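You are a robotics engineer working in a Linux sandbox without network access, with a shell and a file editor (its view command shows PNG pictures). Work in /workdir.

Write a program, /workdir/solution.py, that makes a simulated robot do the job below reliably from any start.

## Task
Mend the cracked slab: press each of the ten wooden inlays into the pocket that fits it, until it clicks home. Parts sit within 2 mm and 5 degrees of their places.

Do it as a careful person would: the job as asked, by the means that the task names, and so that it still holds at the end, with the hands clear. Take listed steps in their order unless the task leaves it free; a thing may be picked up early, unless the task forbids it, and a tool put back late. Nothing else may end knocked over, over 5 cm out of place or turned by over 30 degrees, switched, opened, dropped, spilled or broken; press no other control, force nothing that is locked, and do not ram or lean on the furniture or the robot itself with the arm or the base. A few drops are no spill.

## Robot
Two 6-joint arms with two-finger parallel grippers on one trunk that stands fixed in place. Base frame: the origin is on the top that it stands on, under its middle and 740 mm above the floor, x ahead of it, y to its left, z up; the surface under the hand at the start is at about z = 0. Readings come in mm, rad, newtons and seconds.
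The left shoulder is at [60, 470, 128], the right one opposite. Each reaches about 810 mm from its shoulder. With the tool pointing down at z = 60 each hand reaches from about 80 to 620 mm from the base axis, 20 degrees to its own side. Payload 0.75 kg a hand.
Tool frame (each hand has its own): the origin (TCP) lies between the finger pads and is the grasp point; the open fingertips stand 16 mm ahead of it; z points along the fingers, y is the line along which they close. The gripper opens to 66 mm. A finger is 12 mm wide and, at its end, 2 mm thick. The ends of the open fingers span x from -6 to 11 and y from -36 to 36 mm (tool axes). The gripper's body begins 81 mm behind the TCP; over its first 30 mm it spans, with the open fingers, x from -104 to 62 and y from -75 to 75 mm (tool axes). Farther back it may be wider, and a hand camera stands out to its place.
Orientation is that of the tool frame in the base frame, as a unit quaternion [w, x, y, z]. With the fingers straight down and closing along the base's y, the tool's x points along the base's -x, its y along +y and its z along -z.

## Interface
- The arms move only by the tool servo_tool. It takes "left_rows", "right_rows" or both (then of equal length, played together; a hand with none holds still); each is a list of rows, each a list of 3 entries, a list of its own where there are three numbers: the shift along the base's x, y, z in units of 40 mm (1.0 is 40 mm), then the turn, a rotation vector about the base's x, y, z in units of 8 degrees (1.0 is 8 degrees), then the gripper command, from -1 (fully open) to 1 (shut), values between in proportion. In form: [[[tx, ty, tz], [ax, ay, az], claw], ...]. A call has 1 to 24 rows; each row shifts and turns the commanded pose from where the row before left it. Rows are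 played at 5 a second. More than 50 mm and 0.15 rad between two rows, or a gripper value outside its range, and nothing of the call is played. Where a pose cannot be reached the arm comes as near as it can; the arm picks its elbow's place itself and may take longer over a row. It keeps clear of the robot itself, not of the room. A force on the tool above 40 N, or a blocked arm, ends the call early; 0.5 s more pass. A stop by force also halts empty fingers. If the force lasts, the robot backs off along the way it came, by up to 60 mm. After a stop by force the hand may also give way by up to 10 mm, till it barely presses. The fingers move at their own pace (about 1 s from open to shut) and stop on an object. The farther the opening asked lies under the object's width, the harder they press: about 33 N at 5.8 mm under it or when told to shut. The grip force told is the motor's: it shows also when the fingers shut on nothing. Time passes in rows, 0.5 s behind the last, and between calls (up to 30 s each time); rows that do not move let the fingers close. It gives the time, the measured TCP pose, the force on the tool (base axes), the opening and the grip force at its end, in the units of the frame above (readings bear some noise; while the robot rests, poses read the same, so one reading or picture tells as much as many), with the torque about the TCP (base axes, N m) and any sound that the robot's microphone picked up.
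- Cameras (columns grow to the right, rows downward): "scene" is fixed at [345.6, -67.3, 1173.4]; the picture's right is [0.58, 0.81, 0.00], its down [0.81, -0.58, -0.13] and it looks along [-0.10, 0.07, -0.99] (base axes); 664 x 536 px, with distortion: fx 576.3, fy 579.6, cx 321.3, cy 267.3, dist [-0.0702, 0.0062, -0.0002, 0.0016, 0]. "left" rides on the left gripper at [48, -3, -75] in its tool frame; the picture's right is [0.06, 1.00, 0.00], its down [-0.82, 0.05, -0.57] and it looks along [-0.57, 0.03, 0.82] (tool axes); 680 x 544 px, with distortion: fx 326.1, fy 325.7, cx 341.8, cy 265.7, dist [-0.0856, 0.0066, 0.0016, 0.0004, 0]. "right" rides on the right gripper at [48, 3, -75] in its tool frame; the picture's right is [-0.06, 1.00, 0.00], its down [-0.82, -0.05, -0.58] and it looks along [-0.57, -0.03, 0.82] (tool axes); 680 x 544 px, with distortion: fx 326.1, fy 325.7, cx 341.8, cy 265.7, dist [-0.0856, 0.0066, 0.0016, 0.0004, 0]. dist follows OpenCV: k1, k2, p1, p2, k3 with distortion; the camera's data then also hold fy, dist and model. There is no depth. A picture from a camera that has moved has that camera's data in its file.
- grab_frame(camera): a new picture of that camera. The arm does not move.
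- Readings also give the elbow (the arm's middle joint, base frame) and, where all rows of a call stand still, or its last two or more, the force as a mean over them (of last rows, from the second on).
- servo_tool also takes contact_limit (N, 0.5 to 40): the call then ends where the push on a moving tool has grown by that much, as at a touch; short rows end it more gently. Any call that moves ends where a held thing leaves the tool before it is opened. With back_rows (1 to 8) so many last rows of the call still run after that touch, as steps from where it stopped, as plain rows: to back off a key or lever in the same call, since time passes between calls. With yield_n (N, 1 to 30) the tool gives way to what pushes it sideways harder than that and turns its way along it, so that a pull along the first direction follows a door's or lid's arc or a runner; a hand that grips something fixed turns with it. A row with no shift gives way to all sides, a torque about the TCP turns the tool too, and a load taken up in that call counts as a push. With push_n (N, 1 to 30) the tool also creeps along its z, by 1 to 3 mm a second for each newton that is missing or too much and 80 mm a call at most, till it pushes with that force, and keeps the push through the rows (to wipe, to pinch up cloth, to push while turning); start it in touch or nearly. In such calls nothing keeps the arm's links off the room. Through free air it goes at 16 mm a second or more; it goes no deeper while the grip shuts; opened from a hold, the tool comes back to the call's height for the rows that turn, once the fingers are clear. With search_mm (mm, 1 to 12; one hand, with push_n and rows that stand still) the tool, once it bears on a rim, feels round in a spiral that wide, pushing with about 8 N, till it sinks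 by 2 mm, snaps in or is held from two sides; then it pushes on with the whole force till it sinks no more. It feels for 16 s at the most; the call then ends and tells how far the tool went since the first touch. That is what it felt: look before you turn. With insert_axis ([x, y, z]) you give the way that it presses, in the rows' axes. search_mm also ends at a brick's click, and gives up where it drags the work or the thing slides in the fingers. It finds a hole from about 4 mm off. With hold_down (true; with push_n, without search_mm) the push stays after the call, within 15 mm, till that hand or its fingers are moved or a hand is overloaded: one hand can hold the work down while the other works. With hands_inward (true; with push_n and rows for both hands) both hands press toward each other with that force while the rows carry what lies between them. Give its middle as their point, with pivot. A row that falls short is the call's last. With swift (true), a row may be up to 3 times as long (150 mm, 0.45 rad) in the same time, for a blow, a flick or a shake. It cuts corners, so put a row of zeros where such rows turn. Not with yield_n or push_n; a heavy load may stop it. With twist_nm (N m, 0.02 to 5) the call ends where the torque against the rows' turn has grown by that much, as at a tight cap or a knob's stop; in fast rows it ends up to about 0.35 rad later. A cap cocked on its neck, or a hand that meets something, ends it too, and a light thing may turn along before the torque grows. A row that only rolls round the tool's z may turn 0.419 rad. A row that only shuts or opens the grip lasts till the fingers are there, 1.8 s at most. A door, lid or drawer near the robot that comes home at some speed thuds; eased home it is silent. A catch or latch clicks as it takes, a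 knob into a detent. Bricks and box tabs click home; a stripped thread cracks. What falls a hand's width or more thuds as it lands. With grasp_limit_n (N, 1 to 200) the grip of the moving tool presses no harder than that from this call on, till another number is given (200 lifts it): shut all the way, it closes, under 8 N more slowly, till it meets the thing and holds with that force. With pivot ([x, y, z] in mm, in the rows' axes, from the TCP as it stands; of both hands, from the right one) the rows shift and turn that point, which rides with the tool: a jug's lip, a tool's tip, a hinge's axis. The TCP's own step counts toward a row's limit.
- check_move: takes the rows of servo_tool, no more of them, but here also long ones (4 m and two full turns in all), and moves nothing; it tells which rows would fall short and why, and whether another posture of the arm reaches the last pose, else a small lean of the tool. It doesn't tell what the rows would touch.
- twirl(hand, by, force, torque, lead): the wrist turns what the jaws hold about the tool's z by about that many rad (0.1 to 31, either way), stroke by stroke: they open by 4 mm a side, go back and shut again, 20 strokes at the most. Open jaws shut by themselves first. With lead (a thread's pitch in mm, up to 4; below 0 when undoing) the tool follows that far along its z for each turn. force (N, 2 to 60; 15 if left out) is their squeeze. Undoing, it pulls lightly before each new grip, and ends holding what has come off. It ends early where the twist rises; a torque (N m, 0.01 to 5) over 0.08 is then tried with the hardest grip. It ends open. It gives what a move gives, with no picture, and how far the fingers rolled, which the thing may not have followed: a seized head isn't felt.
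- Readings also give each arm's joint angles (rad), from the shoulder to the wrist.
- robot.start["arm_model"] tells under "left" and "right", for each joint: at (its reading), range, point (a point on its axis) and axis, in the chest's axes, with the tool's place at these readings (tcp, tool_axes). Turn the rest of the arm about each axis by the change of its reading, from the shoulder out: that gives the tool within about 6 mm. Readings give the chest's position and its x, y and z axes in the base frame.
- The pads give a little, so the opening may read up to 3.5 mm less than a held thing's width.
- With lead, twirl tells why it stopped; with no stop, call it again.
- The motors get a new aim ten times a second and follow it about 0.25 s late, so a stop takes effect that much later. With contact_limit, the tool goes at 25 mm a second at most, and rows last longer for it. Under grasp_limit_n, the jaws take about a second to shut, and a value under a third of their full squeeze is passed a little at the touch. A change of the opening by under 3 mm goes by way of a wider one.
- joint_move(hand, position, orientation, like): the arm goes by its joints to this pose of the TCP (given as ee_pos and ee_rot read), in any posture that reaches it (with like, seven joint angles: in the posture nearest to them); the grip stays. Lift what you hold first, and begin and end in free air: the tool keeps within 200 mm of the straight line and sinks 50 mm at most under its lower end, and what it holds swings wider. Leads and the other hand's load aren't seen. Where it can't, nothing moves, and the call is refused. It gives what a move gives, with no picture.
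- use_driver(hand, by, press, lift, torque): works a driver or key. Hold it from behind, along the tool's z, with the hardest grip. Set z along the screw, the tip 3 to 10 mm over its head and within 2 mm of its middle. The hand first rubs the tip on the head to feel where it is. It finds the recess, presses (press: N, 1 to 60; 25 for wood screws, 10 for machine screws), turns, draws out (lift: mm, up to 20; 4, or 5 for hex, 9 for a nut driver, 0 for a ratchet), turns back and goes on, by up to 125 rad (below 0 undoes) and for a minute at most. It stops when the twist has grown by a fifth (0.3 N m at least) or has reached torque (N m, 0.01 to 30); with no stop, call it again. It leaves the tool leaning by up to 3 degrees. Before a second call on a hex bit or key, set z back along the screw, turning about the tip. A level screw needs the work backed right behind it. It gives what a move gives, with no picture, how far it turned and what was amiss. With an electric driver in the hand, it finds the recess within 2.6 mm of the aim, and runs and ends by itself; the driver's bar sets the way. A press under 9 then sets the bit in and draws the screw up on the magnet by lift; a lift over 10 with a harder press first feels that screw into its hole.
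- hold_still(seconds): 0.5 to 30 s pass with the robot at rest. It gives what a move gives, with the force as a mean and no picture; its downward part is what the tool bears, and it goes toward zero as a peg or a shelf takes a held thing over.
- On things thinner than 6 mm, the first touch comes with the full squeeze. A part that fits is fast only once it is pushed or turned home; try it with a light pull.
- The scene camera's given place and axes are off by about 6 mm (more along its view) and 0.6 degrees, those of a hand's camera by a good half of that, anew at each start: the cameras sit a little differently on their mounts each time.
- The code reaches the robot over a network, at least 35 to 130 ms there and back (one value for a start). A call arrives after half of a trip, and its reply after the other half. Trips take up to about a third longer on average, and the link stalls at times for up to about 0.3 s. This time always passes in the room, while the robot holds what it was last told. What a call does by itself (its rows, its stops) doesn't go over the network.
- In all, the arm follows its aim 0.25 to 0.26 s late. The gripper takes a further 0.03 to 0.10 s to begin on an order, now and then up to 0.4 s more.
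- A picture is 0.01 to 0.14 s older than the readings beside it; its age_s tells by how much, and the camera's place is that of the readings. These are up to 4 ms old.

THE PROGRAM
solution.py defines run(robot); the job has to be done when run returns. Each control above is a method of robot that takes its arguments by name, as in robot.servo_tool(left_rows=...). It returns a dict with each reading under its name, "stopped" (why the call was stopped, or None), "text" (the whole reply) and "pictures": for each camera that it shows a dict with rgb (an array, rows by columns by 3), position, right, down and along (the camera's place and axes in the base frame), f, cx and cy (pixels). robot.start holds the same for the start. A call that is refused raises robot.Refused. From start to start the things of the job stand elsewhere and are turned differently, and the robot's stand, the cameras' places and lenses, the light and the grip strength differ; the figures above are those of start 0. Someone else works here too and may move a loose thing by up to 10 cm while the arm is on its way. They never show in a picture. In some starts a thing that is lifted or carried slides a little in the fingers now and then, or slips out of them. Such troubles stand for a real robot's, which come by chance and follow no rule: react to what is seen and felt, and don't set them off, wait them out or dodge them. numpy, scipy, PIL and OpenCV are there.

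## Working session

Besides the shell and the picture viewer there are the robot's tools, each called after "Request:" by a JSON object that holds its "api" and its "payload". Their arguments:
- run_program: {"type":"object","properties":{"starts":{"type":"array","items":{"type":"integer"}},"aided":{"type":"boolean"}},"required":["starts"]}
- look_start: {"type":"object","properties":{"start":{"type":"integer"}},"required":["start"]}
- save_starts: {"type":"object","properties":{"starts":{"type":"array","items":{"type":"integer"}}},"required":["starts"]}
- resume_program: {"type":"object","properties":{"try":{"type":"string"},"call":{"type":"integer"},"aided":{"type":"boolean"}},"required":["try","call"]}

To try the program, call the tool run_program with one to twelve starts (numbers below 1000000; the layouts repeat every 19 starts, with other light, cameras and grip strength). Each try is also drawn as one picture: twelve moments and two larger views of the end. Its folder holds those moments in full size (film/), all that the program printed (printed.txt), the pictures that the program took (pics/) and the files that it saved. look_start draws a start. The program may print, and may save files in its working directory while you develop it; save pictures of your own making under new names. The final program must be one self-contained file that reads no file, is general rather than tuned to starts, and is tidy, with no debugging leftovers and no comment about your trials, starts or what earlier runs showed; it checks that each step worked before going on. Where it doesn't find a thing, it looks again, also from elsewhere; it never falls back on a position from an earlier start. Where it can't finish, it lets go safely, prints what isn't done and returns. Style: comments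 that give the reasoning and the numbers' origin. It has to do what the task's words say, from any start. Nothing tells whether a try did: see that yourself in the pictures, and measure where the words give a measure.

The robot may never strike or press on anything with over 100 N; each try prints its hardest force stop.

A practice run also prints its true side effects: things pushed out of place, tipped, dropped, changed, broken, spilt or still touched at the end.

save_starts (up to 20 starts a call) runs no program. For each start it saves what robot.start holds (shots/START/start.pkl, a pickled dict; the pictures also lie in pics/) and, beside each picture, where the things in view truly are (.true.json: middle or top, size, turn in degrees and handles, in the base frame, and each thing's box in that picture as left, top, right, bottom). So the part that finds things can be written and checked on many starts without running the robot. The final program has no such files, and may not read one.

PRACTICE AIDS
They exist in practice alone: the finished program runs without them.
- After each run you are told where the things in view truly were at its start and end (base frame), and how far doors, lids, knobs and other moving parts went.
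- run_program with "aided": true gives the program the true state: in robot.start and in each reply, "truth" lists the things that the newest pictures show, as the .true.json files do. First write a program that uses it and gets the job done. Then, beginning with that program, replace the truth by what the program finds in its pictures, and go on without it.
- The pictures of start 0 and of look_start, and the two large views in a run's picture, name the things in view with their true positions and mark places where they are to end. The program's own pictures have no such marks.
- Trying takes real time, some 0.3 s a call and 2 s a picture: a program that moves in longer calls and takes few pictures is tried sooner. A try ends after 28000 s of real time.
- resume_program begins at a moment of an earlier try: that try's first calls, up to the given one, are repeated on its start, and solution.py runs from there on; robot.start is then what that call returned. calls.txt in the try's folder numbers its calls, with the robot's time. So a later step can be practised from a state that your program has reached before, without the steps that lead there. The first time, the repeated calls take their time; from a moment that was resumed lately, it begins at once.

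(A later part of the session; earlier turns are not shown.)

View /workdir/v/h0.png

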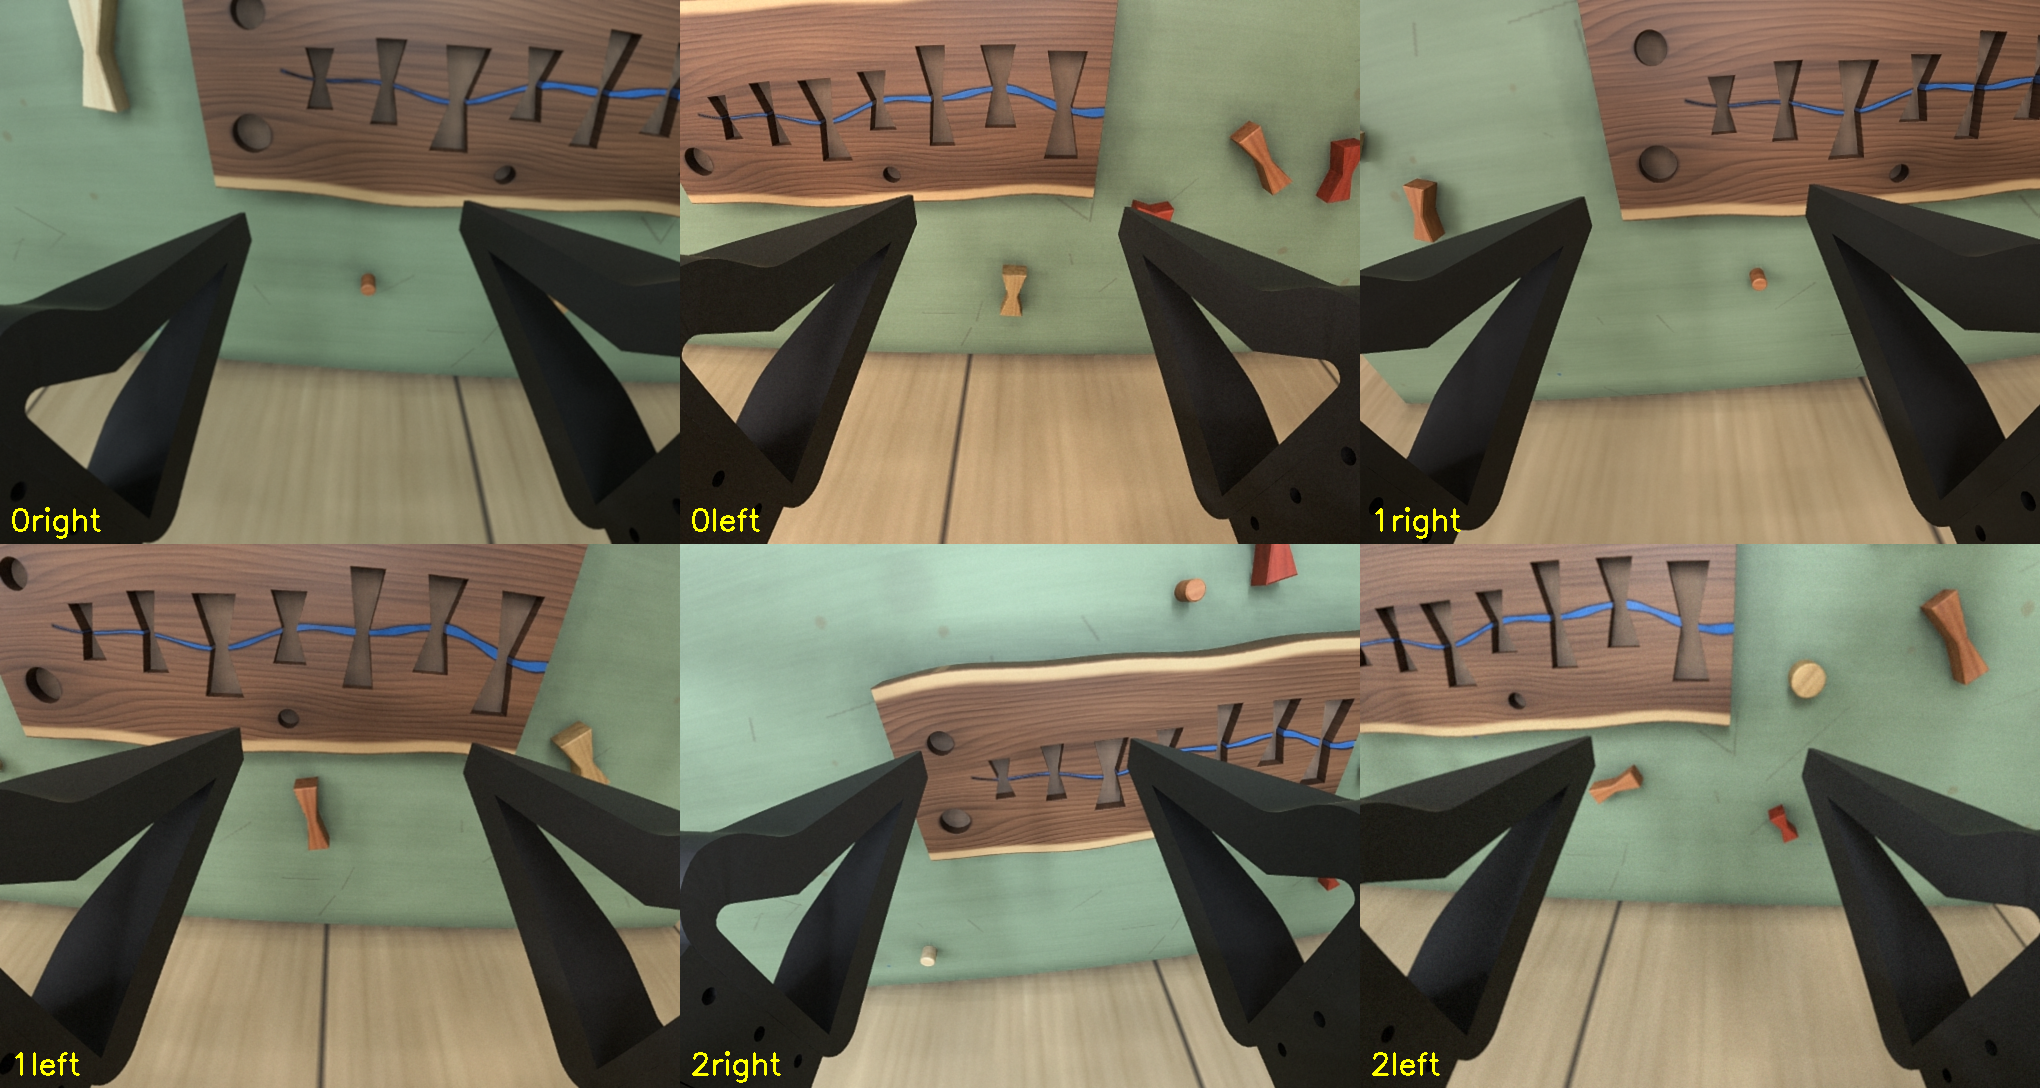

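View /workdir/v/z.png

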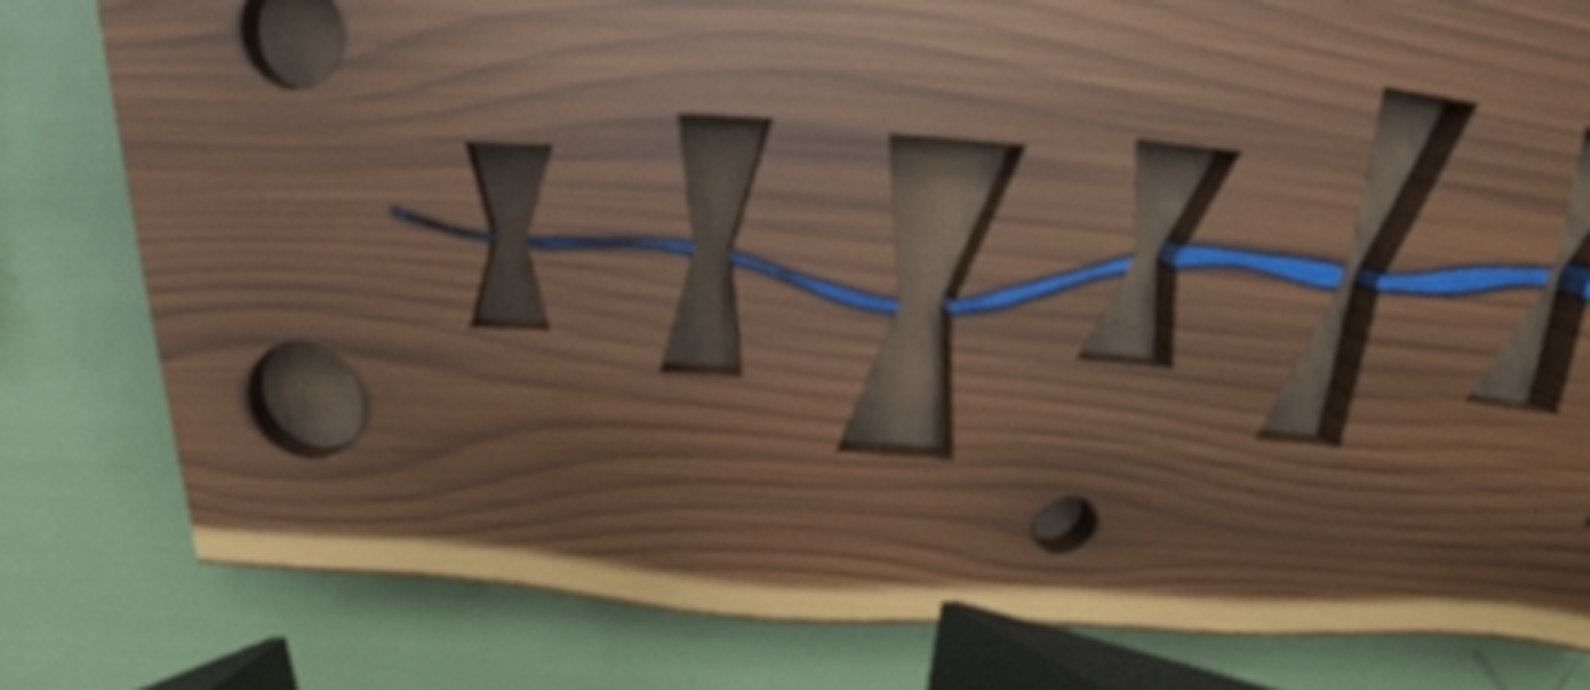

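Request:
{"api": "look_start", "payload": {"start": 10}}

```text
clock: 0.0
left_ee_pos: [275.0, 89.5, 274.9]
left_ee_rot: [-0.005, 0.002, 1.0, 0.01]
left_wrist_force: [-0.8, 0.5, -0.5]
left_torque: [-0.01, 0.0, -0.01]
left_gripper_width: 65.9
left_grasp_force: 0.1
left_joint angles: [1.056, 0.328, 0.0, 0.967, 0.0, 1.869, 1.051]
left_elbow: [135.0, 337.1, 393.1]
right_ee_pos: [321.6, -143.6, 217.3]
right_ee_rot: [-0.006, -0.003, 1.0, -0.008]
right_wrist_force: [-0.1, -0.3, 1.1]
right_torque: [0.0, -0.01, 0.05]
right_gripper_width: 65.9
right_grasp_force: 0.1
right_joint angles: [0.895, 0.216, 0.0, 1.326, 0.0, 1.62, 0.888]
right_elbow: [137.0, -374.1, 408.0]
chest position: [-0.0, -0.0, 127.9]
chest axes: [[1.0, 0.0004, 0.0], [-0.0004, 1.0, 0.0], [0.0, 0.0, 1.0]]
pictures: runs/002_start10/pics/000_scene.png, runs/002_start10/pics/000_right.png, runs/002_start10/pics/000_left.png
```

View /workdir/runs/002_start10/pics/000_scene.png

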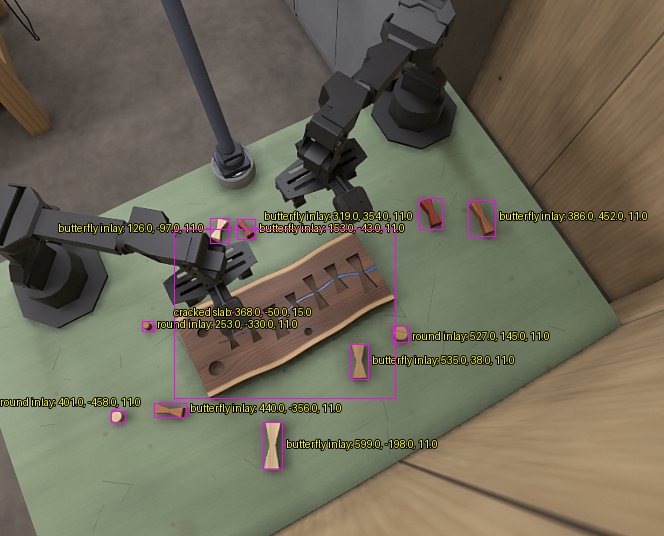

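```bash
cd /workdir; ls -R runs; cat shots/0/pics/000_right.true.json; python3 -c "
import pickle,numpy as np
from scipy.spatial.transform import Rotation as R
for s in range(19):
    d=pickle.load(open(f'shots/{s}/start.pkl','rb'))
    for h in ['left','right']:
        q=d[h+'_ee_rot']; Rt=R.from_quat([*q[1:],q[0]]).as_matrix(); p=d['pictures'][h]
        print(s,h,np.round(Rt.T@(p['position']-d[h+'_ee_pos']),1),np.round(Rt.T@p['right'],3),np.round(Rt.T@p['along'],3))
"
```

```text
runs:
002_start10

runs/002_start10:
pics

runs/002_start10/pics:
000_left.json
000_left.png
000_right.json
000_right.png
000_scene.json
000_scene.png
{"time_s": 0.0, "things": [{"name": "butterfly inlay", "centre": [300.0, -306.0, 11.0], "size": [31.0, 88.0, 22.0], "yaw": 79.0, "tilt": 0, "foot_top_z": [0.0, 22.0], "box": [47, -28, 144, 118]}, {"name": "butterfly inlay", "centre": [375.0, 494.0, 11.0], "size": [27.0, 64.0, 22.0], "yaw": -77.0, "tilt": 0, "foot_top_z": [0.0, 22.0]}, {"name": "butterfly inlay", "centre": [368.0, 394.0, 11.0], "size": [23.0, 80.0, 22.0], "yaw": 138.0, "tilt": 0, "foot_top_z": [0.0, 22.0]}, {"name": "butterfly inlay", "centre": [163.0, 23.0, 11.0], "size": [24.0, 48.0, 22.0], "yaw": 138.0, "tilt": 0, "foot_top_z": [0.0, 22.0]}, {"name": "butterfly inlay", "centre": [550.0, 137.0, 11.0], "size": [30.0, 72.0, 22.0], "yaw": 86.0, "tilt": 0, "foot_top_z": [0.0, 22.0], "box": [548, 295, 568, 314]}, {"name": "butterfly inlay", "centre": [240.0, -493.0, 11.0], "size": [20.0, 56.0, 22.0], "yaw": -126.0, "tilt": 0, "foot_top_z": [0.0, 22.0]}, {"name": "butterfly inlay", "centre": [432.0, 291.0, 11.0], "size": [19.0, 40.0, 22.0], "yaw": 178.0, "tilt": 0, "foot_top_z": [0.0, 22.0], "box": [700, 224, 716, 250]}, {"name": "round inlay", "centre": [159.0, 89.0, 11.0], "size":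 [30.0, 30.0, 22.0], "yaw": 60.0, "tilt": 0, "foot_top_z": [0.0, 22.0]}, {"name": "round inlay", "centre": [119.0, -188.0, 11.0], "size": [22.0, 22.0, 22.0], "yaw": 9.0, "tilt": 0, "foot_top_z": [0.0, 22.0]}, {"name": "round inlay", "centre": [523.0, -78.0, 11.0], "size": [16.0, 16.0, 22.0], "yaw": -71.0, "tilt": 0, "foot_top_z": [0.0, 22.0], "box": [361, 274, 376, 296]}, {"name": "cracked slab", "centre": [318.0, 0.0, 15.0], "size": [440.0, 196.0, 30.0], "yaw": -90.0, "tilt": 0, "foot_top_z": [0.0, 30.0], "box": [161, -38, 715, 223]}]}0 left [ 47.8  -3.5 -74.3] [ 0.06   0.998 -0.001] [-0.574  0.035  0.818]
0 right [ 48.2   1.9 -75.1] [-0.059  0.998 -0.001] [-0.575 -0.034  0.817]
1 left [ 47.9  -2.4 -74.7] [ 0.062  0.998 -0.   ] [-0.573  0.036  0.819]
1 right [ 47.8   3.3 -75. ] [-0.057  0.998 -0.   ] [-0.574 -0.033  0.818]
2 left [ 47.3  -3.2 -74.7] [ 0.06   0.998 -0.001] [-0.574  0.035  0.818]
2 right [ 47.5   2.7 -75.2] [-0.06   0.998 -0.   ] [-0.574 -0.035  0.818]
3 left [ 48.1  -2.8 -74.6] [0.059 0.998 0.003] [-0.575  0.032  0.818]
3 right [ 48.4   2.5 -75.2] [-0.061  0.998  0.001] [-0.573 -0.036  0.819]
4 left [ 48.4  -2.9 -74.7] [ 0.062  0.998 -0.   ] [-0.574  0.035  0.818]
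4 right [ 48.8   3.  -75.2] [-0.058  0.998  0.   ] [-0.575 -0.034  0.817]
5 left [ 48.1  -2.3 -74.6] [0.062 0.998 0.003] [-0.575  0.033  0.817]
5 right [ 47.8   3.4 -75.1] [-0.058  0.998  0.001] [-0.574 -0.034  0.818]
6 left [ 48.7  -2.9 -74.7] [0.061 0.998 0.001] [-0.574  0.034  0.818]
6 right [ 48.9   2.9 -75.4] [-0.059  0.998  0.   ] [-0.573 -0.034  0.819]
7 left [ 48.4  -2.8 -74.5] [ 0.059  0.998 -0.   ] [-0.574  0.034  0.818]
7 right [ 48.5   3.4 -75.2] [-0.063  0.998 -0.002] [-0.574 -0.035  0.818]
8 left [ 48.3  -3.1 -74.4] [ 0.06   0.998 -0.001] [-0.575  0.035  0.818]
8 right [ 48.6   2.8 -75.4] [-0.061  0.998 -0.001] [-0.574 -0.034  0.818]
9 left [ 47.5  -3.  -74.6] [0.06  0.998 0.001] [-0.574  0.034  0.818]
9 right [ 47.5   2.5 -75.1] [-0.061  0.998  0.   ] [-0.575 -0.035  0.817]
10 left [ 48.   -2.4 -74.8] [0.061 0.998 0.   ] [-0.573  0.035  0.819]
10 right [ 48.4   3.4 -75.3] [-0.058  0.998 -0.001] [-0.573 -0.032  0.819]
11 left [ 47.9  -3.  -74.4] [ 0.06   0.998 -0.001] [-0.574  0.035  0.819]
11 right [ 46.3   2.7 -73.5] [-0.06   0.998 -0.001] [-0.573 -0.034  0.819]
12 left [ 48.4  -2.8 -74.7] [0.058 0.998 0.001] [-0.573  0.032  0.819]
12 right [ 48.7   2.9 -75. ] [-0.059  0.998  0.001] [-0.573 -0.035  0.819]
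13 left [ 48.5  -2.8 -74.7] [0.061 0.998 0.001] [-0.575  0.034  0.818]
13 right [ 48.5   3.4 -75.2] [-0.06   0.998 -0.001] [-0.574 -0.034  0.818]
14 left [ 48.3  -3.1 -74.8] [ 0.06   0.998 -0.001] [-0.575  0.035  0.817]
14 right [ 48.6   3.  -75. ] [-0.059  0.998 -0.003] [-0.574 -0.032  0.818]
15 left [ 47.6  -3.  -74.6] [0.06  0.998 0.002] [-0.573  0.033  0.819]
15 right [ 47.6   2.2 -75.2] [-0.061  0.998  0.   ] [-0.574 -0.035  0.818]
16 left [ 48.1  -3.  -74.7] [ 0.06   0.998 -0.   ] [-0.574  0.035  0.818]
16 right [ 48.    2.2 -74.8] [-0.059  0.998  0.001] [-0.574 -0.035  0.818]
17 left [ 47.6  -2.4 -74.9] [ 0.062  0.998 -0.001] [-0.575  0.036  0.818]
17 right [ 47.3   2.9 -75.1] [-0.058  0.998 -0.001] [-0.576 -0.032  0.817]
18 left [ 47.6  -2.6 -74.7] [0.057 0.998 0.   ] [-0.574  0.033  0.818]
18 right [ 47.4   3.8 -74.8] [-0.064  0.998 -0.001] [-0.574 -0.036  0.818]
```

```bash
cd /workdir; cat > solution.py <<'EOF'
import numpy as np, pickle, time, os, sys
from scipy.spatial.transform import Rotation as Rot
LOG=[]
def pose(r,h):
    q=r[h+'_ee_rot']; return np.array(r[h+'_ee_pos'],float), Rot.from_quat([*q[1:],q[0]])
DOWN=Rot.from_quat([0,1,0,0])
def run(robot):
    print(os.getcwd(), os.listdir('.'), [a for a in dir(robot) if not a.startswith('_')])
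    r=robot.start
    cmd={h:list(pose(r,h)) for h in ('left','right')}
    def go(h,p,R,g=-1,n=None,**kw):
        p0,R0=cmd[h]; d=np.array(p)-p0; w=(R*R0.inv()).as_rotvec()
        n=n or int(max(1,np.ceil(np.linalg.norm(d)/30),np.ceil(np.linalg.norm(w)/0.1)))
        rows=[[list(d/n/40),list(np.degrees(w)/n/8),g]]*n
        t=time.time()
        r=robot.servo_tool(**{h+'_rows':rows},**kw)
        cmd[h]=[np.array(p,float),R]
        pm,Rm=pose(r,h)
        print(h,'t',r['clock'],'cmd',np.round(p,1),'err',np.round(pm-p,2),np.round(np.degrees((Rm*R.inv()).as_rotvec()),2),'F',r[h+'_wrist_force'],r['stopped'],list(r.get('pictures',{})),round(time.time()-t,2))
        LOG.append(r)
        return r
    r=go('left',[300,380,250],DOWN)
    print(r['text'])
    p=cmd['right'][0].copy()
    for i in range(2): go('right',p,cmd['right'][1])
    for i in range(6): p=p+[1,0,0]; go('right',p,DOWN)
    for i in range(6): p=p-[1,0,0]; go('right',p,DOWN)
    for i in range(6): p=p+[0,1,0]; go('right',p,DOWN)
    for i in range(6): p=p-[0,1,0]; go('right',p,DOWN)
    T=Rot.from_euler('y',30,degrees=True)*DOWN
    for y in (-170,-90,-10,70,150):
        r=go('right',[300,y,110],T)
        r=robot.grab_frame(camera='right'); LOG.append(r)
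    print(r['text'], r.keys())
    for y in (150,70,-10,-90,-170):
        r=go('right',[318,y,75],DOWN)
        r=robot.grab_frame(camera='right'); LOG.append(r)
    r=go('right',[318,-170,100],DOWN,g=0.6)
    r=robot.grab_frame(camera='right'); LOG.append(r)
    r=go('right',[318,-170,100],DOWN,g=1,n=4)
    r=robot.grab_frame(camera='right'); LOG.append(r)
    print(robot.check_move(right_rows=[[[10,0,0],[0,0,0],1]])['text'])
    pickle.dump(LOG,open('log.pkl','wb'))
EOF
```

```text
(no output)
```

Request:
{"api": "run_program", "payload": {"starts": [0], "aided": true}}

```text
start 0: the program ran to its end; ended at 40 s after 52 calls; force stops 0; side effects: none; picture: runs/003_start0/film.png
truly, at the start (base frame, mm): butterfly inlay middle [300.0, -306.0, 11.0], turned 79.0 degrees; butterfly inlay middle [375.0, 494.0, 11.0], turned -77.0 degrees; butterfly inlay middle [368.0, 394.0, 11.0], turned 138.0 degrees; butterfly inlay middle [163.0, 23.0, 11.0], turned 138.0 degrees; butterfly inlay middle [550.0, 137.0, 11.0], turned 86.0 degrees; butterfly inlay middle [240.0, -493.0, 11.0], turned -126.0 degrees; butterfly inlay middle [432.0, 291.0, 11.0], turned 178.0 degrees; round inlay middle [159.0, 89.0, 11.0], turned 60.0 degrees; round inlay middle [119.0, -188.0, 11.0], turned 9.0 degrees; round inlay middle [523.0, -78.0, 11.0], turned -71.0 degrees; cracked slab middle [318.0, 0.0, 15.0], turned -90.0 degrees
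truly, at the end (base frame, mm): butterfly inlay middle [300.0, -306.0, 11.0], turned 79.0 degrees; butterfly inlay middle [375.0, 494.0, 11.0], turned -77.0 degrees; butterfly inlay middle [368.0, 394.0, 11.0], turned 138.0 degrees; butterfly inlay middle [163.0, 23.0, 11.0], turned 138.0 degrees; butterfly inlay middle [550.0, 137.0, 11.0], turned 86.0 degrees; butterfly inlay middle [240.0, -493.0, 11.0], turned -126.0 degrees; butterfly inlay middle [432.0, 291.0, 11.0], turned 178.0 degrees; round inlay middle [159.0, 89.0, 11.0], turned 60.0 degrees; round inlay middle [119.0, -188.0, 11.0], turned 9.0 degrees; round inlay middle [523.0, -78.0, 11.0], turned -71.0 degrees; cracked slab middle [318.0, 0.0, 15.0], turned -90.0 degrees
 cmd [337.3 -93.7 216.2] err [ 0.9 -2.7 -4.9] [-0.69  0.23  0.23] F [-2.3, -4.3, -4.5] None [] 0.7
right t 17.6 cmd [337.3 -92.7 216.2] err [ 0.6 -3.4 -4.7] [-0.57  0.23  0.23] F [-4.4, -5.1, -3.8] None [] 1.35
right t 18.5 cmd [337.3 -91.7 216.2] err [ 0.6 -4.3 -4.5] [-0.57  0.23  0.23] F [-2.4, -4.4, -3.1] None [] 0.55
right t 19.3 cmd [337.3 -92.7 216.2] err [ 0.6 -3.  -3.7] [-0.46  0.23  0.23] F [-3.1, -4.9, -4.2] None [] 0.47
right t 20.1 cmd [337.3 -93.7 216.2] err [ 0.7 -1.9 -3.5] [-0.46  0.23  0.23] F [0.0, -0.8, -2.3] None [] 0.59
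right t 20.9 cmd [337.3 -94.7 216.2] err [ 0.8 -0.7 -3.5] [-0.34  0.11  0.23] F [2.9, 3.5, 1.1] None [] 0.57
right t 21.7 cmd [337.3 -95.7 216.2] err [ 0.9  0.5 -3.5] [-0.34  0.11  0.23] F [5.3, 8.3, 2.7] None [] 0.63
right t 22.5 cmd [337.3 -96.7 216.2] err [ 0.9  1.4 -3.5] [-0.34  0.11  0.23] F [6.4, 7.8, 2.7] None [] 0.85
right t 23.3 cmd [337.3 -97.7 216.2] err [ 0.3  1.4 -5.4] [-0.57  0.34  0.23] F [6.8, 8.9, 4.1] None [] 1.46
right t 25.1 cmd [ 300 -170  110] err [ 0.4 -1.7  8.4] [ 0.32 -1.18 -0.56] F [-0.5, 1.3, 2.2] None [] 1.72
right t 26.5 cmd [300 -90 110] err [ 0.  -4.6  3.3] [-0.06 -0.45 -0.22] F [-6.1, -6.7, -1.1] None [] 1.02
right t 27.8 cmd [300 -10 110] err [-0.3 -4.6 -0.9] [-0.2  -0.34 -0.3 ] F [-7.6, -11.1, -1.5] None [] 1.38
right t 28.8 cmd [300  70 110] err [ -0.1 -63.5  -3.2] [-0.7  -0.09 -0.41] F [-4.1, -3.7, 0.1] None [] 1.28
right t 29.7 cmd [300 150 110] err [   1.  -141.7   -0.2] [ 0.07 -0.45 -0.61] F [0.2, -0.8, 1.0] None [] 1.15
taken dict_keys(['stopped', 'text', 'taken', 'truth', 'pictures'])
right t 31.6 cmd [318 150  75] err [  -2.  -140.2  -12.1] [-0.8   0.57  0.11] F [7.3, 11.6, 0.8] None [] 2.98
right t 33.1 cmd [318  70  75] err [  -5.1 -141.1   -5.7] [-0.46  0.23  0.  ] F [4.9, 8.2, -0.4] None [] 2.31
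right t 34.4 cmd [318 -10  75] err [  -3.9 -139.4   -1.5] [-0.23  0.11 -0.11] F [4.0, 6.3, -0.5] None [] 2.2
right t 35.7 cmd [318 -90  75] err [  -4.  -138.8    1.8] [0.11 0.11 0.  ] F [4.1, 4.9, -0.1] None [] 1.38
right t 37.0 cmd [ 318 -170   75] err [  -1.8 -139.7    2.8] [0.46 0.11 0.  ] F [3.9, 3.3, -0.8] None [] 1.31
right t 38.5 cmd [ 318 -170  100] err [  -5.6 -142.4   -1.1] [0.11 0.57 0.11] F [1.5, -0.7, -3.9] None [] 1.29
right t 40.2 cmd [ 318 -170  100] err [  -5.3 -141.9    0. ] [0.23 0.57 0.11] F [-1.1, -1.0, -2.6] None [] 1.2
right hand would fall short: row 1 (row 1: the arm is stretched; short by 95.0 mm and 0.0 rad; no clear posture reaches the last pose from here)
```

```bash
cd /workdir; ls -R runs/003_start0; cat runs/003_start0/printed.txt | head -70; head -20 runs/003_start0/calls.txt
```

```text
runs/003_start0:
calls.txt
film
film.png
log.pkl
pics
printed.txt
solution.py

runs/003_start0/film:
00_0s.png
01_5s.png
02_5s.png
03_11s.png
04_17s.png
05_23s.png
06_23s.png
07_28s.png
08_33s.png
09_38s.png
10_38s.png
11_40s.png

runs/003_start0/pics:
000_left.json
000_left.png
000_right.json
000_right.png
000_scene.json
000_scene.png
033_right.json
033_right.png
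035_right.json
035_right.png
038_right.json
038_right.png
040_right.json
040_right.png
042_right.json
042_right.png
044_right.json
044_right.png
047_right.json
047_right.png
049_right.json
049_right.png
051_right.json
051_right.png
053_right.json
053_right.png
056_right.json
056_right.png
058_right.json
058_right.png
/workdir/runs/003_start0 ['.link', 'solution.py', 'printed.txt', 'pics'] ['Refused', 'start']
left t 2.2 cmd [300 380 250] err [2.2 0.1 4.4] [-0.46 -0.11  0.23] F [4.1, -2.6, 2.9] None [] 1.65
clock: 2.2
left_ee_pos: [302.2, 380.1, 254.4]
left_ee_rot: [0.001, -0.002, 1.0, -0.004]
left_wrist_force: [4.1, -2.6, 2.9]
left_torque: [0.03, 0.01, 0.08]
left_gripper_width: 66.0
left_grasp_force: 0.1
left_joint angles: [0.351, -0.332, 0.0, 1.826, 0.007, 1.642, 0.354]
left_elbow: [20.9, 484.0, 431.0]
right_ee_pos: [337.4, -97.7, 216.1]
right_ee_rot: [-0.007, -0.004, 1.0, -0.008]
right_wrist_force: [0.9, 2.0, 1.5]
right_torque: [-0.06, 0.04, 0.01]
right_gripper_width: 66.0
right_grasp_force: 0.1
right_joint angles: [0.929, 0.394, 0.0, 1.063, 0.002, 1.705, 0.92]
right_elbow: [162.0, -333.0, 381.9]
left joints allow a turn about the tool's z of: [3.316, -2.618]
chest position: [-0.0, 0.2, 127.8]
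chest axes: [[1.0, 0.0, 0.0], [0.0, 1.0, 0.0], [0.0, 0.0, 1.0]]
right t 3.0 cmd [337.3 -97.7 216.2] err [ 0.   0.  -0.2] [ 0.   -0.11  0.  ] F [0.8, 1.6, 1.2] None [] 0.64
right t 3.8 cmd [337.3 -97.7 216.2] err [ 0.   0.  -0.2] [ 0.   -0.11  0.  ] F [1.7, 1.5, 0.9] None [] 0.67
right t 4.7 cmd [338.3 -97.7 216.2] err [ 1.5  1.4 -4.9] [-0.57  0.23  0.34] F [6.9, 8.1, 2.6] None [] 0.73
right t 5.5 cmd [339.3 -97.7 216.2] err [ 0.5  1.3 -5. ] [-0.57  0.23  0.34] F [2.5, 4.8, 0.6] None [] 0.72
right t 6.3 cmd [340.3 -97.7 216.2] err [-0.5  1.3 -4.9] [-0.57  0.23  0.34] F [2.3, 3.9, 0.7] None [] 1.32
right t 7.1 cmd [341.3 -97.7 216.2] err [-1.5  1.2 -4.8] [-0.57  0.23  0.34] F [2.4, 4.9, 0.4] None [] 0.62
right t 7.9 cmd [342.3 -97.7 216.2] err [-2.7  0.9 -4.7] [-0.69  0.23  0.34] F [-1.2, -0.9, -2.6] None [] 0.61
right t 8.7 cmd [343.3 -97.7 216.2] err [-2.8 -0.3 -4.5] [-0.69  0.23  0.23] F [-3.6, -2.5, -3.5] None [] 0.54
right t 9.5 cmd [342.3 -97.7 216.2] err [-1.7 -0.3 -4.2] [-0.69  0.23  0.23] F [-2.4, -2.7, -3.5] None [] 0.47
right t 10.3 cmd [341.3 -97.7 216.2] err [-0.7 -0.3 -4.1] [-0.69  0.23  0.23] F [0.1, -1.0, -1.6] None [] 0.47
right t 11.2 cmd [340.3 -97.7 216.2] err [ 0.1 -0.1 -3.8] [-0.69  0.23  0.23] F [1.9, 1.6, -2.1] None [] 0.46
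right t 12.0 cmd [339.3 -97.7 216.2] err [ 1.4  0.3 -3.8] [-0.46  0.23  0.23] F [6.6, 8.6, 3.2] None [] 1.13
right t 12.8 cmd [338.3 -97.7 216.2] err [ 2.5  0.5 -5.9] [-0.57  0.23  0.23] F [7.4, 9.3, 2.9] None [] 0.7
right t 13.6 cmd [337.3 -97.7 216.2] err [ 3.4  0.4 -6. ] [-0.57  0.23  0.23] F [6.7, 8.5, 3.1] None [] 0.7
right t 14.4 cmd [337.3 -96.7 216.2] err [ 3.  -0.4 -6. ] [-0.57  0.23  0.23] F [5.6, 5.3, 2.4] None [] 0.7
right t 15.2 cmd [337.3 -95.7 216.2] err [ 2.5 -1.2 -6.1] [-0.57  0.23  0.23] F [5.3, 5.5, 1.2] None [] 0.69
right t 16.0 cmd [337.3 -94.7 216.2] err [ 2.2 -2.  -6. ] [-0.57  0.23  0.23] F [1.0, 0.8, -1.2] None [] 0.68
right t 16.8 cmd [337.3 -93.7 216.2] err [ 0.9 -2.7 -4.9] [-0.69  0.23  0.23] F [-2.3, -4.3, -4.5] None [] 0.7
right t 17.6 cmd [337.3 -92.7 216.2] err [ 0.6 -3.4 -4.7] [-0.57  0.23  0.23] F [-4.4, -5.1, -3.8] None [] 1.35
right t 18.5 cmd [337.3 -91.7 216.2] err [ 0.6 -4.3 -4.5] [-0.57  0.23  0.23] F [-2.4, -4.4, -3.1] None [] 0.55
right t 19.3 cmd [337.3 -92.7 216.2] err [ 0.6 -3.  -3.7] [-0.46  0.23  0.23] F [-3.1, -4.9, -4.2] None [] 0.47
right t 20.1 cmd [337.3 -93.7 216.2] err [ 0.7 -1.9 -3.5] [-0.46  0.23  0.23] F [0.0, -0.8, -2.3] None [] 0.59
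right t 20.9 cmd [337.3 -94.7 216.2] err [ 0.8 -0.7 -3.5] [-0.34  0.11  0.23] F [2.9, 3.5, 1.1] None [] 0.57
right t 21.7 cmd [337.3 -95.7 216.2] err [ 0.9  0.5 -3.5] [-0.34  0.11  0.23] F [5.3, 8.3, 2.7] None [] 0.63
right t 22.5 cmd [337.3 -96.7 216.2] err [ 0.9  1.4 -3.5] [-0.34  0.11  0.23] F [6.4, 7.8, 2.7] None [] 0.85
right t 23.3 cmd [337.3 -97.7 216.2] err [ 0.3  1.4 -5.4] [-0.57  0.34  0.23] F [6.8, 8.9, 4.1] None [] 1.46
right t 25.1 cmd [ 300 -170  110] err [ 0.4 -1.7  8.4] [ 0.32 -1.18 -0.56] F [-0.5, 1.3, 2.2] None [] 1.72
right t 26.5 cmd [300 -90 110] err [ 0.  -4.6  3.3] [-0.06 -0.45 -0.22] F [-6.1, -6.7, -1.1] None [] 1.02
right t 27.8 cmd [300 -10 110] err [-0.3 -4.6 -0.9] [-0.2  -0.34 -0.3 ] F [-7.6, -11.1, -1.5] None [] 1.38
right t 28.8 cmd [300  70 110] err [ -0.1 -63.5  -3.2] [-0.7  -0.09 -0.41] F [-4.1, -3.7, 0.1] None [] 1.28
right t 29.7 cmd [300 150 110] err [   1.  -141.7   -0.2] [ 0.07 -0.45 -0.61] F [0.2, -0.8, 1.0] None [] 1.15
taken dict_keys(['stopped', 'text', 'taken', 'truth', 'pictures'])
right t 31.6 cmd [318 150  75] err [  -2.  -140.2  -12.1] [-0.8   0.57  0.11] F [7.3, 11.6, 0.8] None [] 2.98
right t 33.1 cmd [318  70  75] err [  -5.1 -141.1   -5.7] [-0.46  0.23  0.  ] F [4.9, 8.2, -0.4] None [] 2.31
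right t 34.4 cmd [318 -10  75] err [  -3.9 -139.4   -1.5] [-0.23  0.11 -0.11] F [4.0, 6.3, -0.5] None [] 2.2
right t 35.7 cmd [318 -90  75] err [  -4.  -138.8    1.8] [0.11 0.11 0.  ] F [4.1, 4.9, -0.1] None [] 1.38
right t 37.0 cmd [ 318 -170   75] err [  -1.8 -139.7    2.8] [0.46 0.11 0.  ] F [3.9, 3.3, -0.8] None [] 1.31
right t 38.5 cmd [ 318 -170  100] err [  -5.6 -142.4   -1.1] [0.11 0.57 0.11] F [1.5, -0.7, -3.9] None [] 1.29
right t 40.2 cmd [ 318 -170  100] err [  -5.3 -141.9    0. ] [0.23 0.57 0.11] F [-1.1, -1.0, -2.6] None [] 1.2
right hand would fall short: row 1 (row 1: the arm is stretched; short by 95.0 mm and 0.0 rad; no clear posture reaches the last pose from here)
1 2.2 s servo_tool
2 3.0 s servo_tool
3 3.8 s servo_tool
4 4.7 s servo_tool
5 5.5 s servo_tool
6 6.3 s servo_tool
7 7.1 s servo_tool
8 7.9 s servo_tool
9 8.7 s servo_tool
10 9.5 s servo_tool
11 10.3 s servo_tool
12 11.2 s servo_tool
13 12.0 s servo_tool
14 12.8 s servo_tool
15 13.6 s servo_tool
16 14.4 s servo_tool
17 15.2 s servo_tool
18 16.0 s servo_tool
19 16.8 s servo_tool
20 17.6 s servo_tool
```

View /workdir/runs/003_start0/film.png

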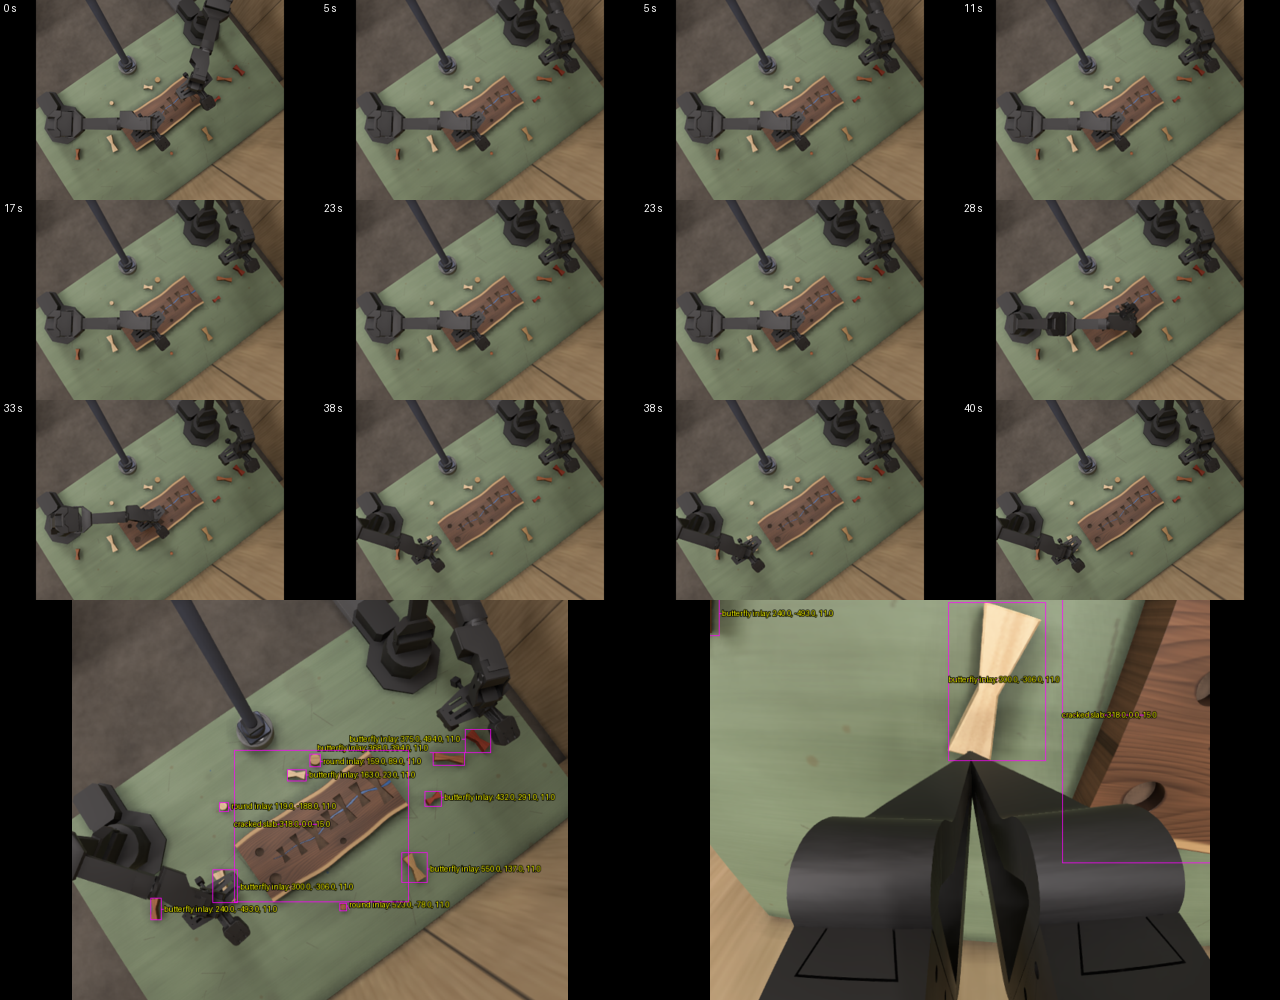

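```bash
cd /workdir; python3 -c "
import cv2,numpy as np
ims=[cv2.imread(f'runs/003_start0/pics/{k:03d}_right.png') for k in (33,35,38,44,47,49)]
cv2.imwrite('v/a.png',np.vstack([np.hstack(ims[:3]),np.hstack(ims[3:])]))
"
```

```text
(no output)
```

View /workdir/v/a.png

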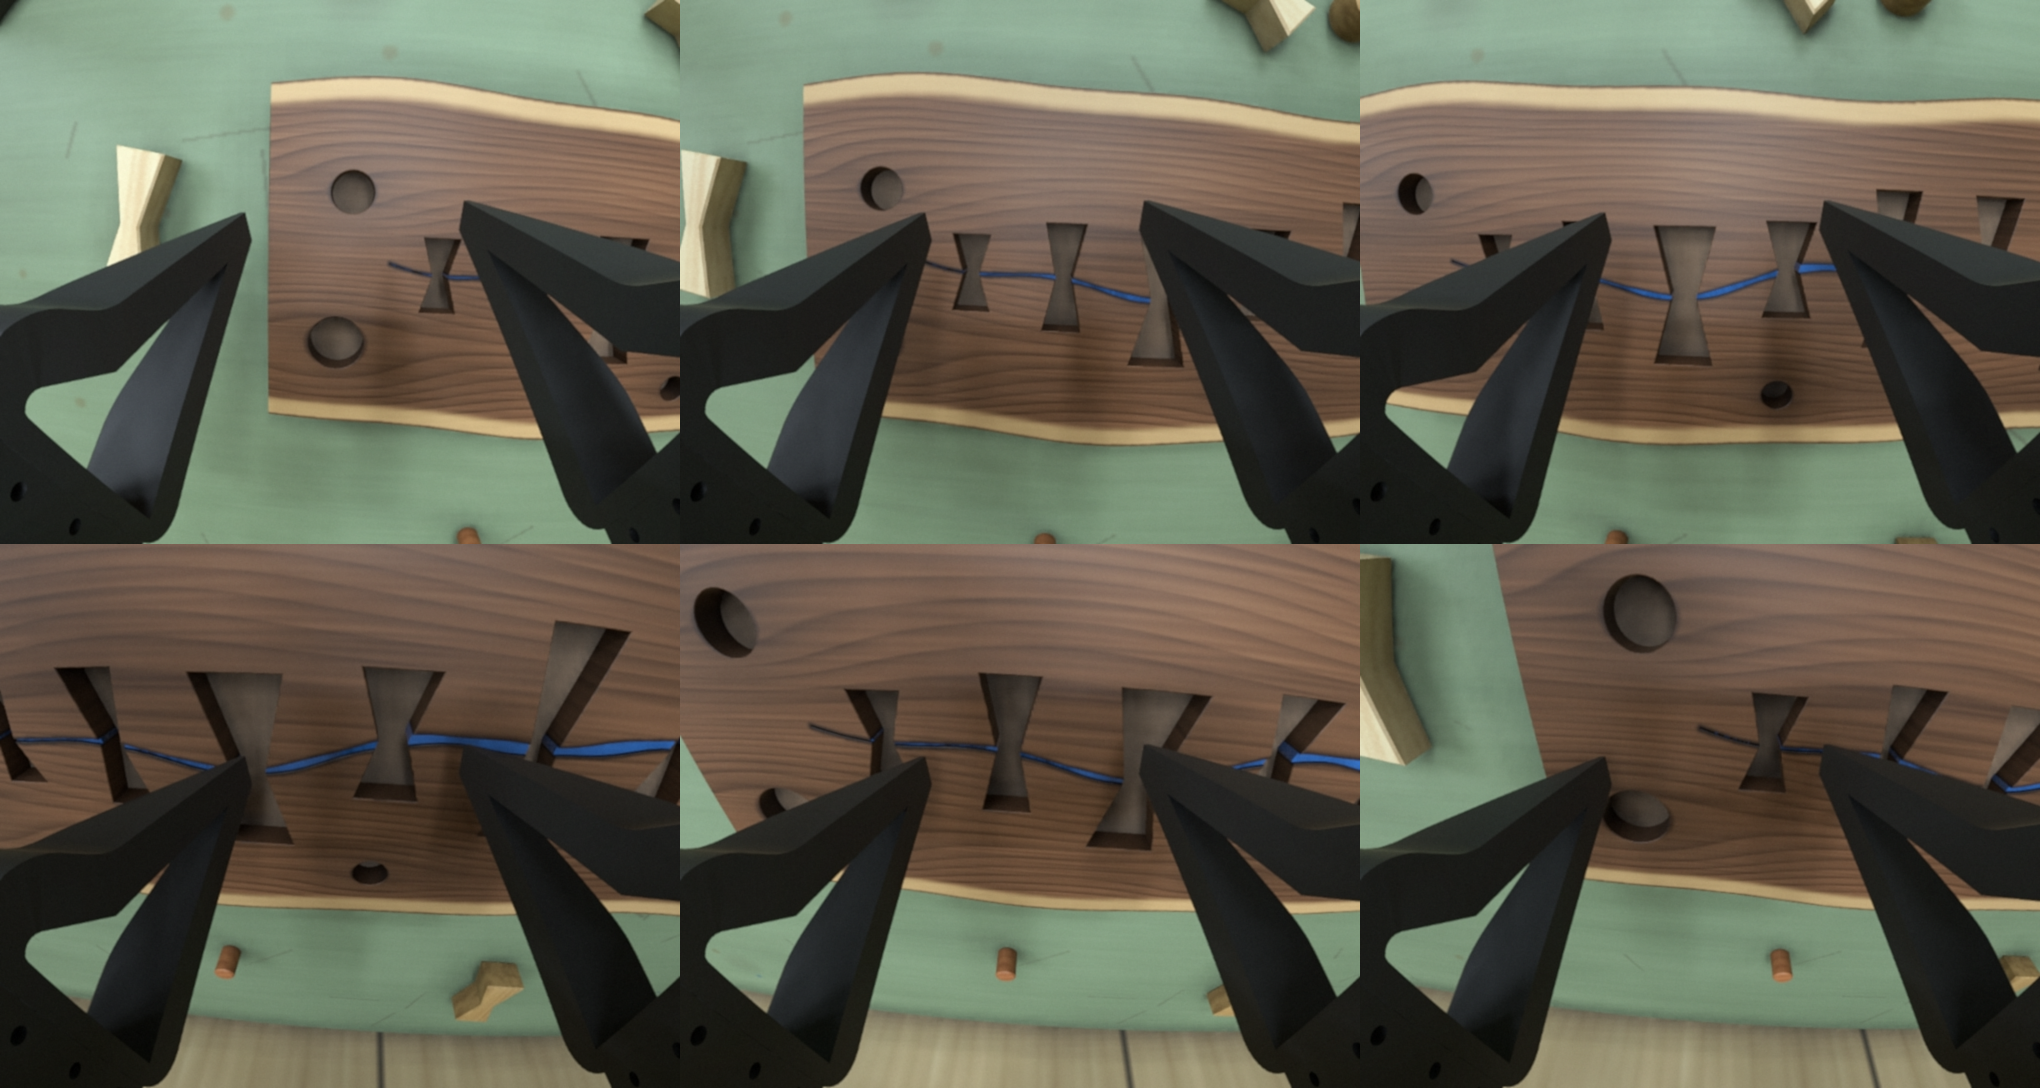

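```bash
cd /workdir; cat > dev.py <<'EOF'
import numpy as np, pickle, time, os, sys
from scipy.spatial.transform import Rotation as Rot
DOWN=Rot.from_quat([0,1,0,0])
def pose(r,h):
    q=r[h+'_ee_rot']; return np.array(r[h+'_ee_pos'],float), Rot.from_quat([*q[1:],q[0]])
J=[0,1,3,4,5,6]
class Kin:
    def __init__(s,start,h):
        m=start['arm_model'][h]
        s.at=np.array(m['at'])[J]; s.pt=np.array(m['point'])[J]+start['chest position']; s.ax=np.array(m['axis'])[J]
        s.ax/=np.linalg.norm(s.ax,axis=1)[:,None]
        s.tcp=np.array(m['tcp'])+start['chest position']; s.R=Rot.from_matrix(np.array(m['tool_axes']).T)
        s.range=np.array(m['range'])[J]
    def fk(s,q,jac=False):
        R=Rot.identity(); t=np.zeros(3); P=[];A=[]
        for i in range(6):
            P.append(R.apply(s.pt[i])+t); A.append(R.apply(s.ax[i]))
            r=Rot.from_rotvec(s.ax[i]*(q[i]-s.at[i]))
            t=t+R.apply(s.pt[i]-r.apply(s.pt[i])); R=R*r
        p=R.apply(s.tcp)+t
        if jac: return p,R*s.R,np.vstack([np.cross(A,p-np.array(P)).T,np.array(A).T])
        return p,R*s.R
    def ik(s,p,R,q):
        q=np.array(q,float)
        for i in range(30):
            p0,R0,Jm=s.fk(q,True)
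            e=np.r_[p-p0,(R*R0.inv()).as_rotvec()]
            d=np.linalg.solve(Jm,e); q+=d*min(1,0.3/np.abs(d).max())
            if np.abs(d).max()<1e-6: break
        return q
class Dev:
    def __init__(s,robot):
        s.robot=robot; s.r=robot.start; s.log=[]
        s.cmd={h:list(pose(s.r,h)) for h in ('left','right')}
        s.g={'left':-1,'right':-1}
        s.start=robot.start if 'arm_model' in robot.start else pickle.load(open('/workdir/shots/0/start.pkl','rb'))
        s.kin={h:Kin(s.start,h) for h in ('left','right')}
    def q(s,h): return np.array(s.r[h+'_joint angles'])[J]
    def path(s,h,poses,g=None,tag='',**kw):
        if g is not None: s.g[h]=g
        p0,R0=s.cmd[h]; rows=[]
        for p,R in poses:
            rows.append([list((np.array(p)-p0)/40),list(np.degrees((R*R0.inv()).as_rotvec())/8),s.g[h]]); p0,R0=np.array(p,float),R
        t=time.time()
        s.r=r=s.robot.servo_tool(**{h+'_rows':rows},**kw)
        s.cmd[h]=[p0,R0]
        pm,Rm=pose(r,h)
        print(tag,h,'t',r['clock'],'at',pm,'err',np.round(pm-p0,2),np.round(np.degrees((Rm*R0.inv()).as_rotvec()),2),'F',r[h+'_wrist_force'],'w',r[h+'_gripper_width'],r['stopped'],round(time.time()-t,1))
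        s.log.append(dict(r,cmd=(p0,R0.as_quat()),hand=h,tag=tag))
        return r
    def go(s,h,p,R,g=None,n=None,**kw):
        p0,R0=s.cmd[h]; d=np.array(p)-p0; w=(R*R0.inv()).as_rotvec()
        n=n or int(max(1,np.ceil(np.linalg.norm(d)/35),np.ceil(np.linalg.norm(w)/0.14)))
        return s.path(h,[(p0+d*(i+1)/n,Rot.from_rotvec(w*(i+1)/n)*R0) for i in range(n)],g,**kw)
    def pic(s,c,tag=''):
        r=s.robot.grab_frame(camera=c); s.log.append(dict(s.r,pic=r['pictures'][c],cam=c,tag=tag,truth=r.get('truth'))); return r['pictures'][c]
    def save(s): pickle.dump(s.log,open('log.pkl','wb'))
EOF
cat > solution.py <<'EOF'
import sys; sys.path.insert(0,'/workdir')
from dev import *
def run(robot):
    d=Dev(robot)
    d.go('left',[300,400,250],DOWN)
    h='right'
    d.go(h,[318,-100,110],DOWN)
    k=d.kin[h]
    q0=k.ik(*d.cmd[h],d.q(h))
    for j in range(6):
        for sgn in (1,-1):
            q=q0.copy(); q[j]+=sgn*0.05
            d.go(h,*k.fk(q),n=2); qa=k.ik(*pose(d.r,h),d.q(h))
            d.go(h,*k.fk(q0),n=2); qb=k.ik(*pose(d.r,h),d.q(h))
            print('   J',j,sgn,np.round((qa-q)*1000,1),np.round((qb-q0)*1000,1),np.round((d.q(h)-q0)*1000,1))
    for y in (-240,-180,-120,-60,0):
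        for x,z in ((345,130),(390,120),(290,130)):
            d.go(h,[x,y,z],DOWN); d.pic(h,'survey')
    d.go(h,[300,-400,250],DOWN)
    h='left'
    for y in (240,180,120,60,0):
        for x,z in ((345,130),(390,120),(290,130)):
            d.go(h,[x,y,z],DOWN); d.pic(h,'survey')
    d.go(h,[300,400,250],DOWN)
    d.pic('scene')
    d.save()
EOF
```

```text
(no output)
```

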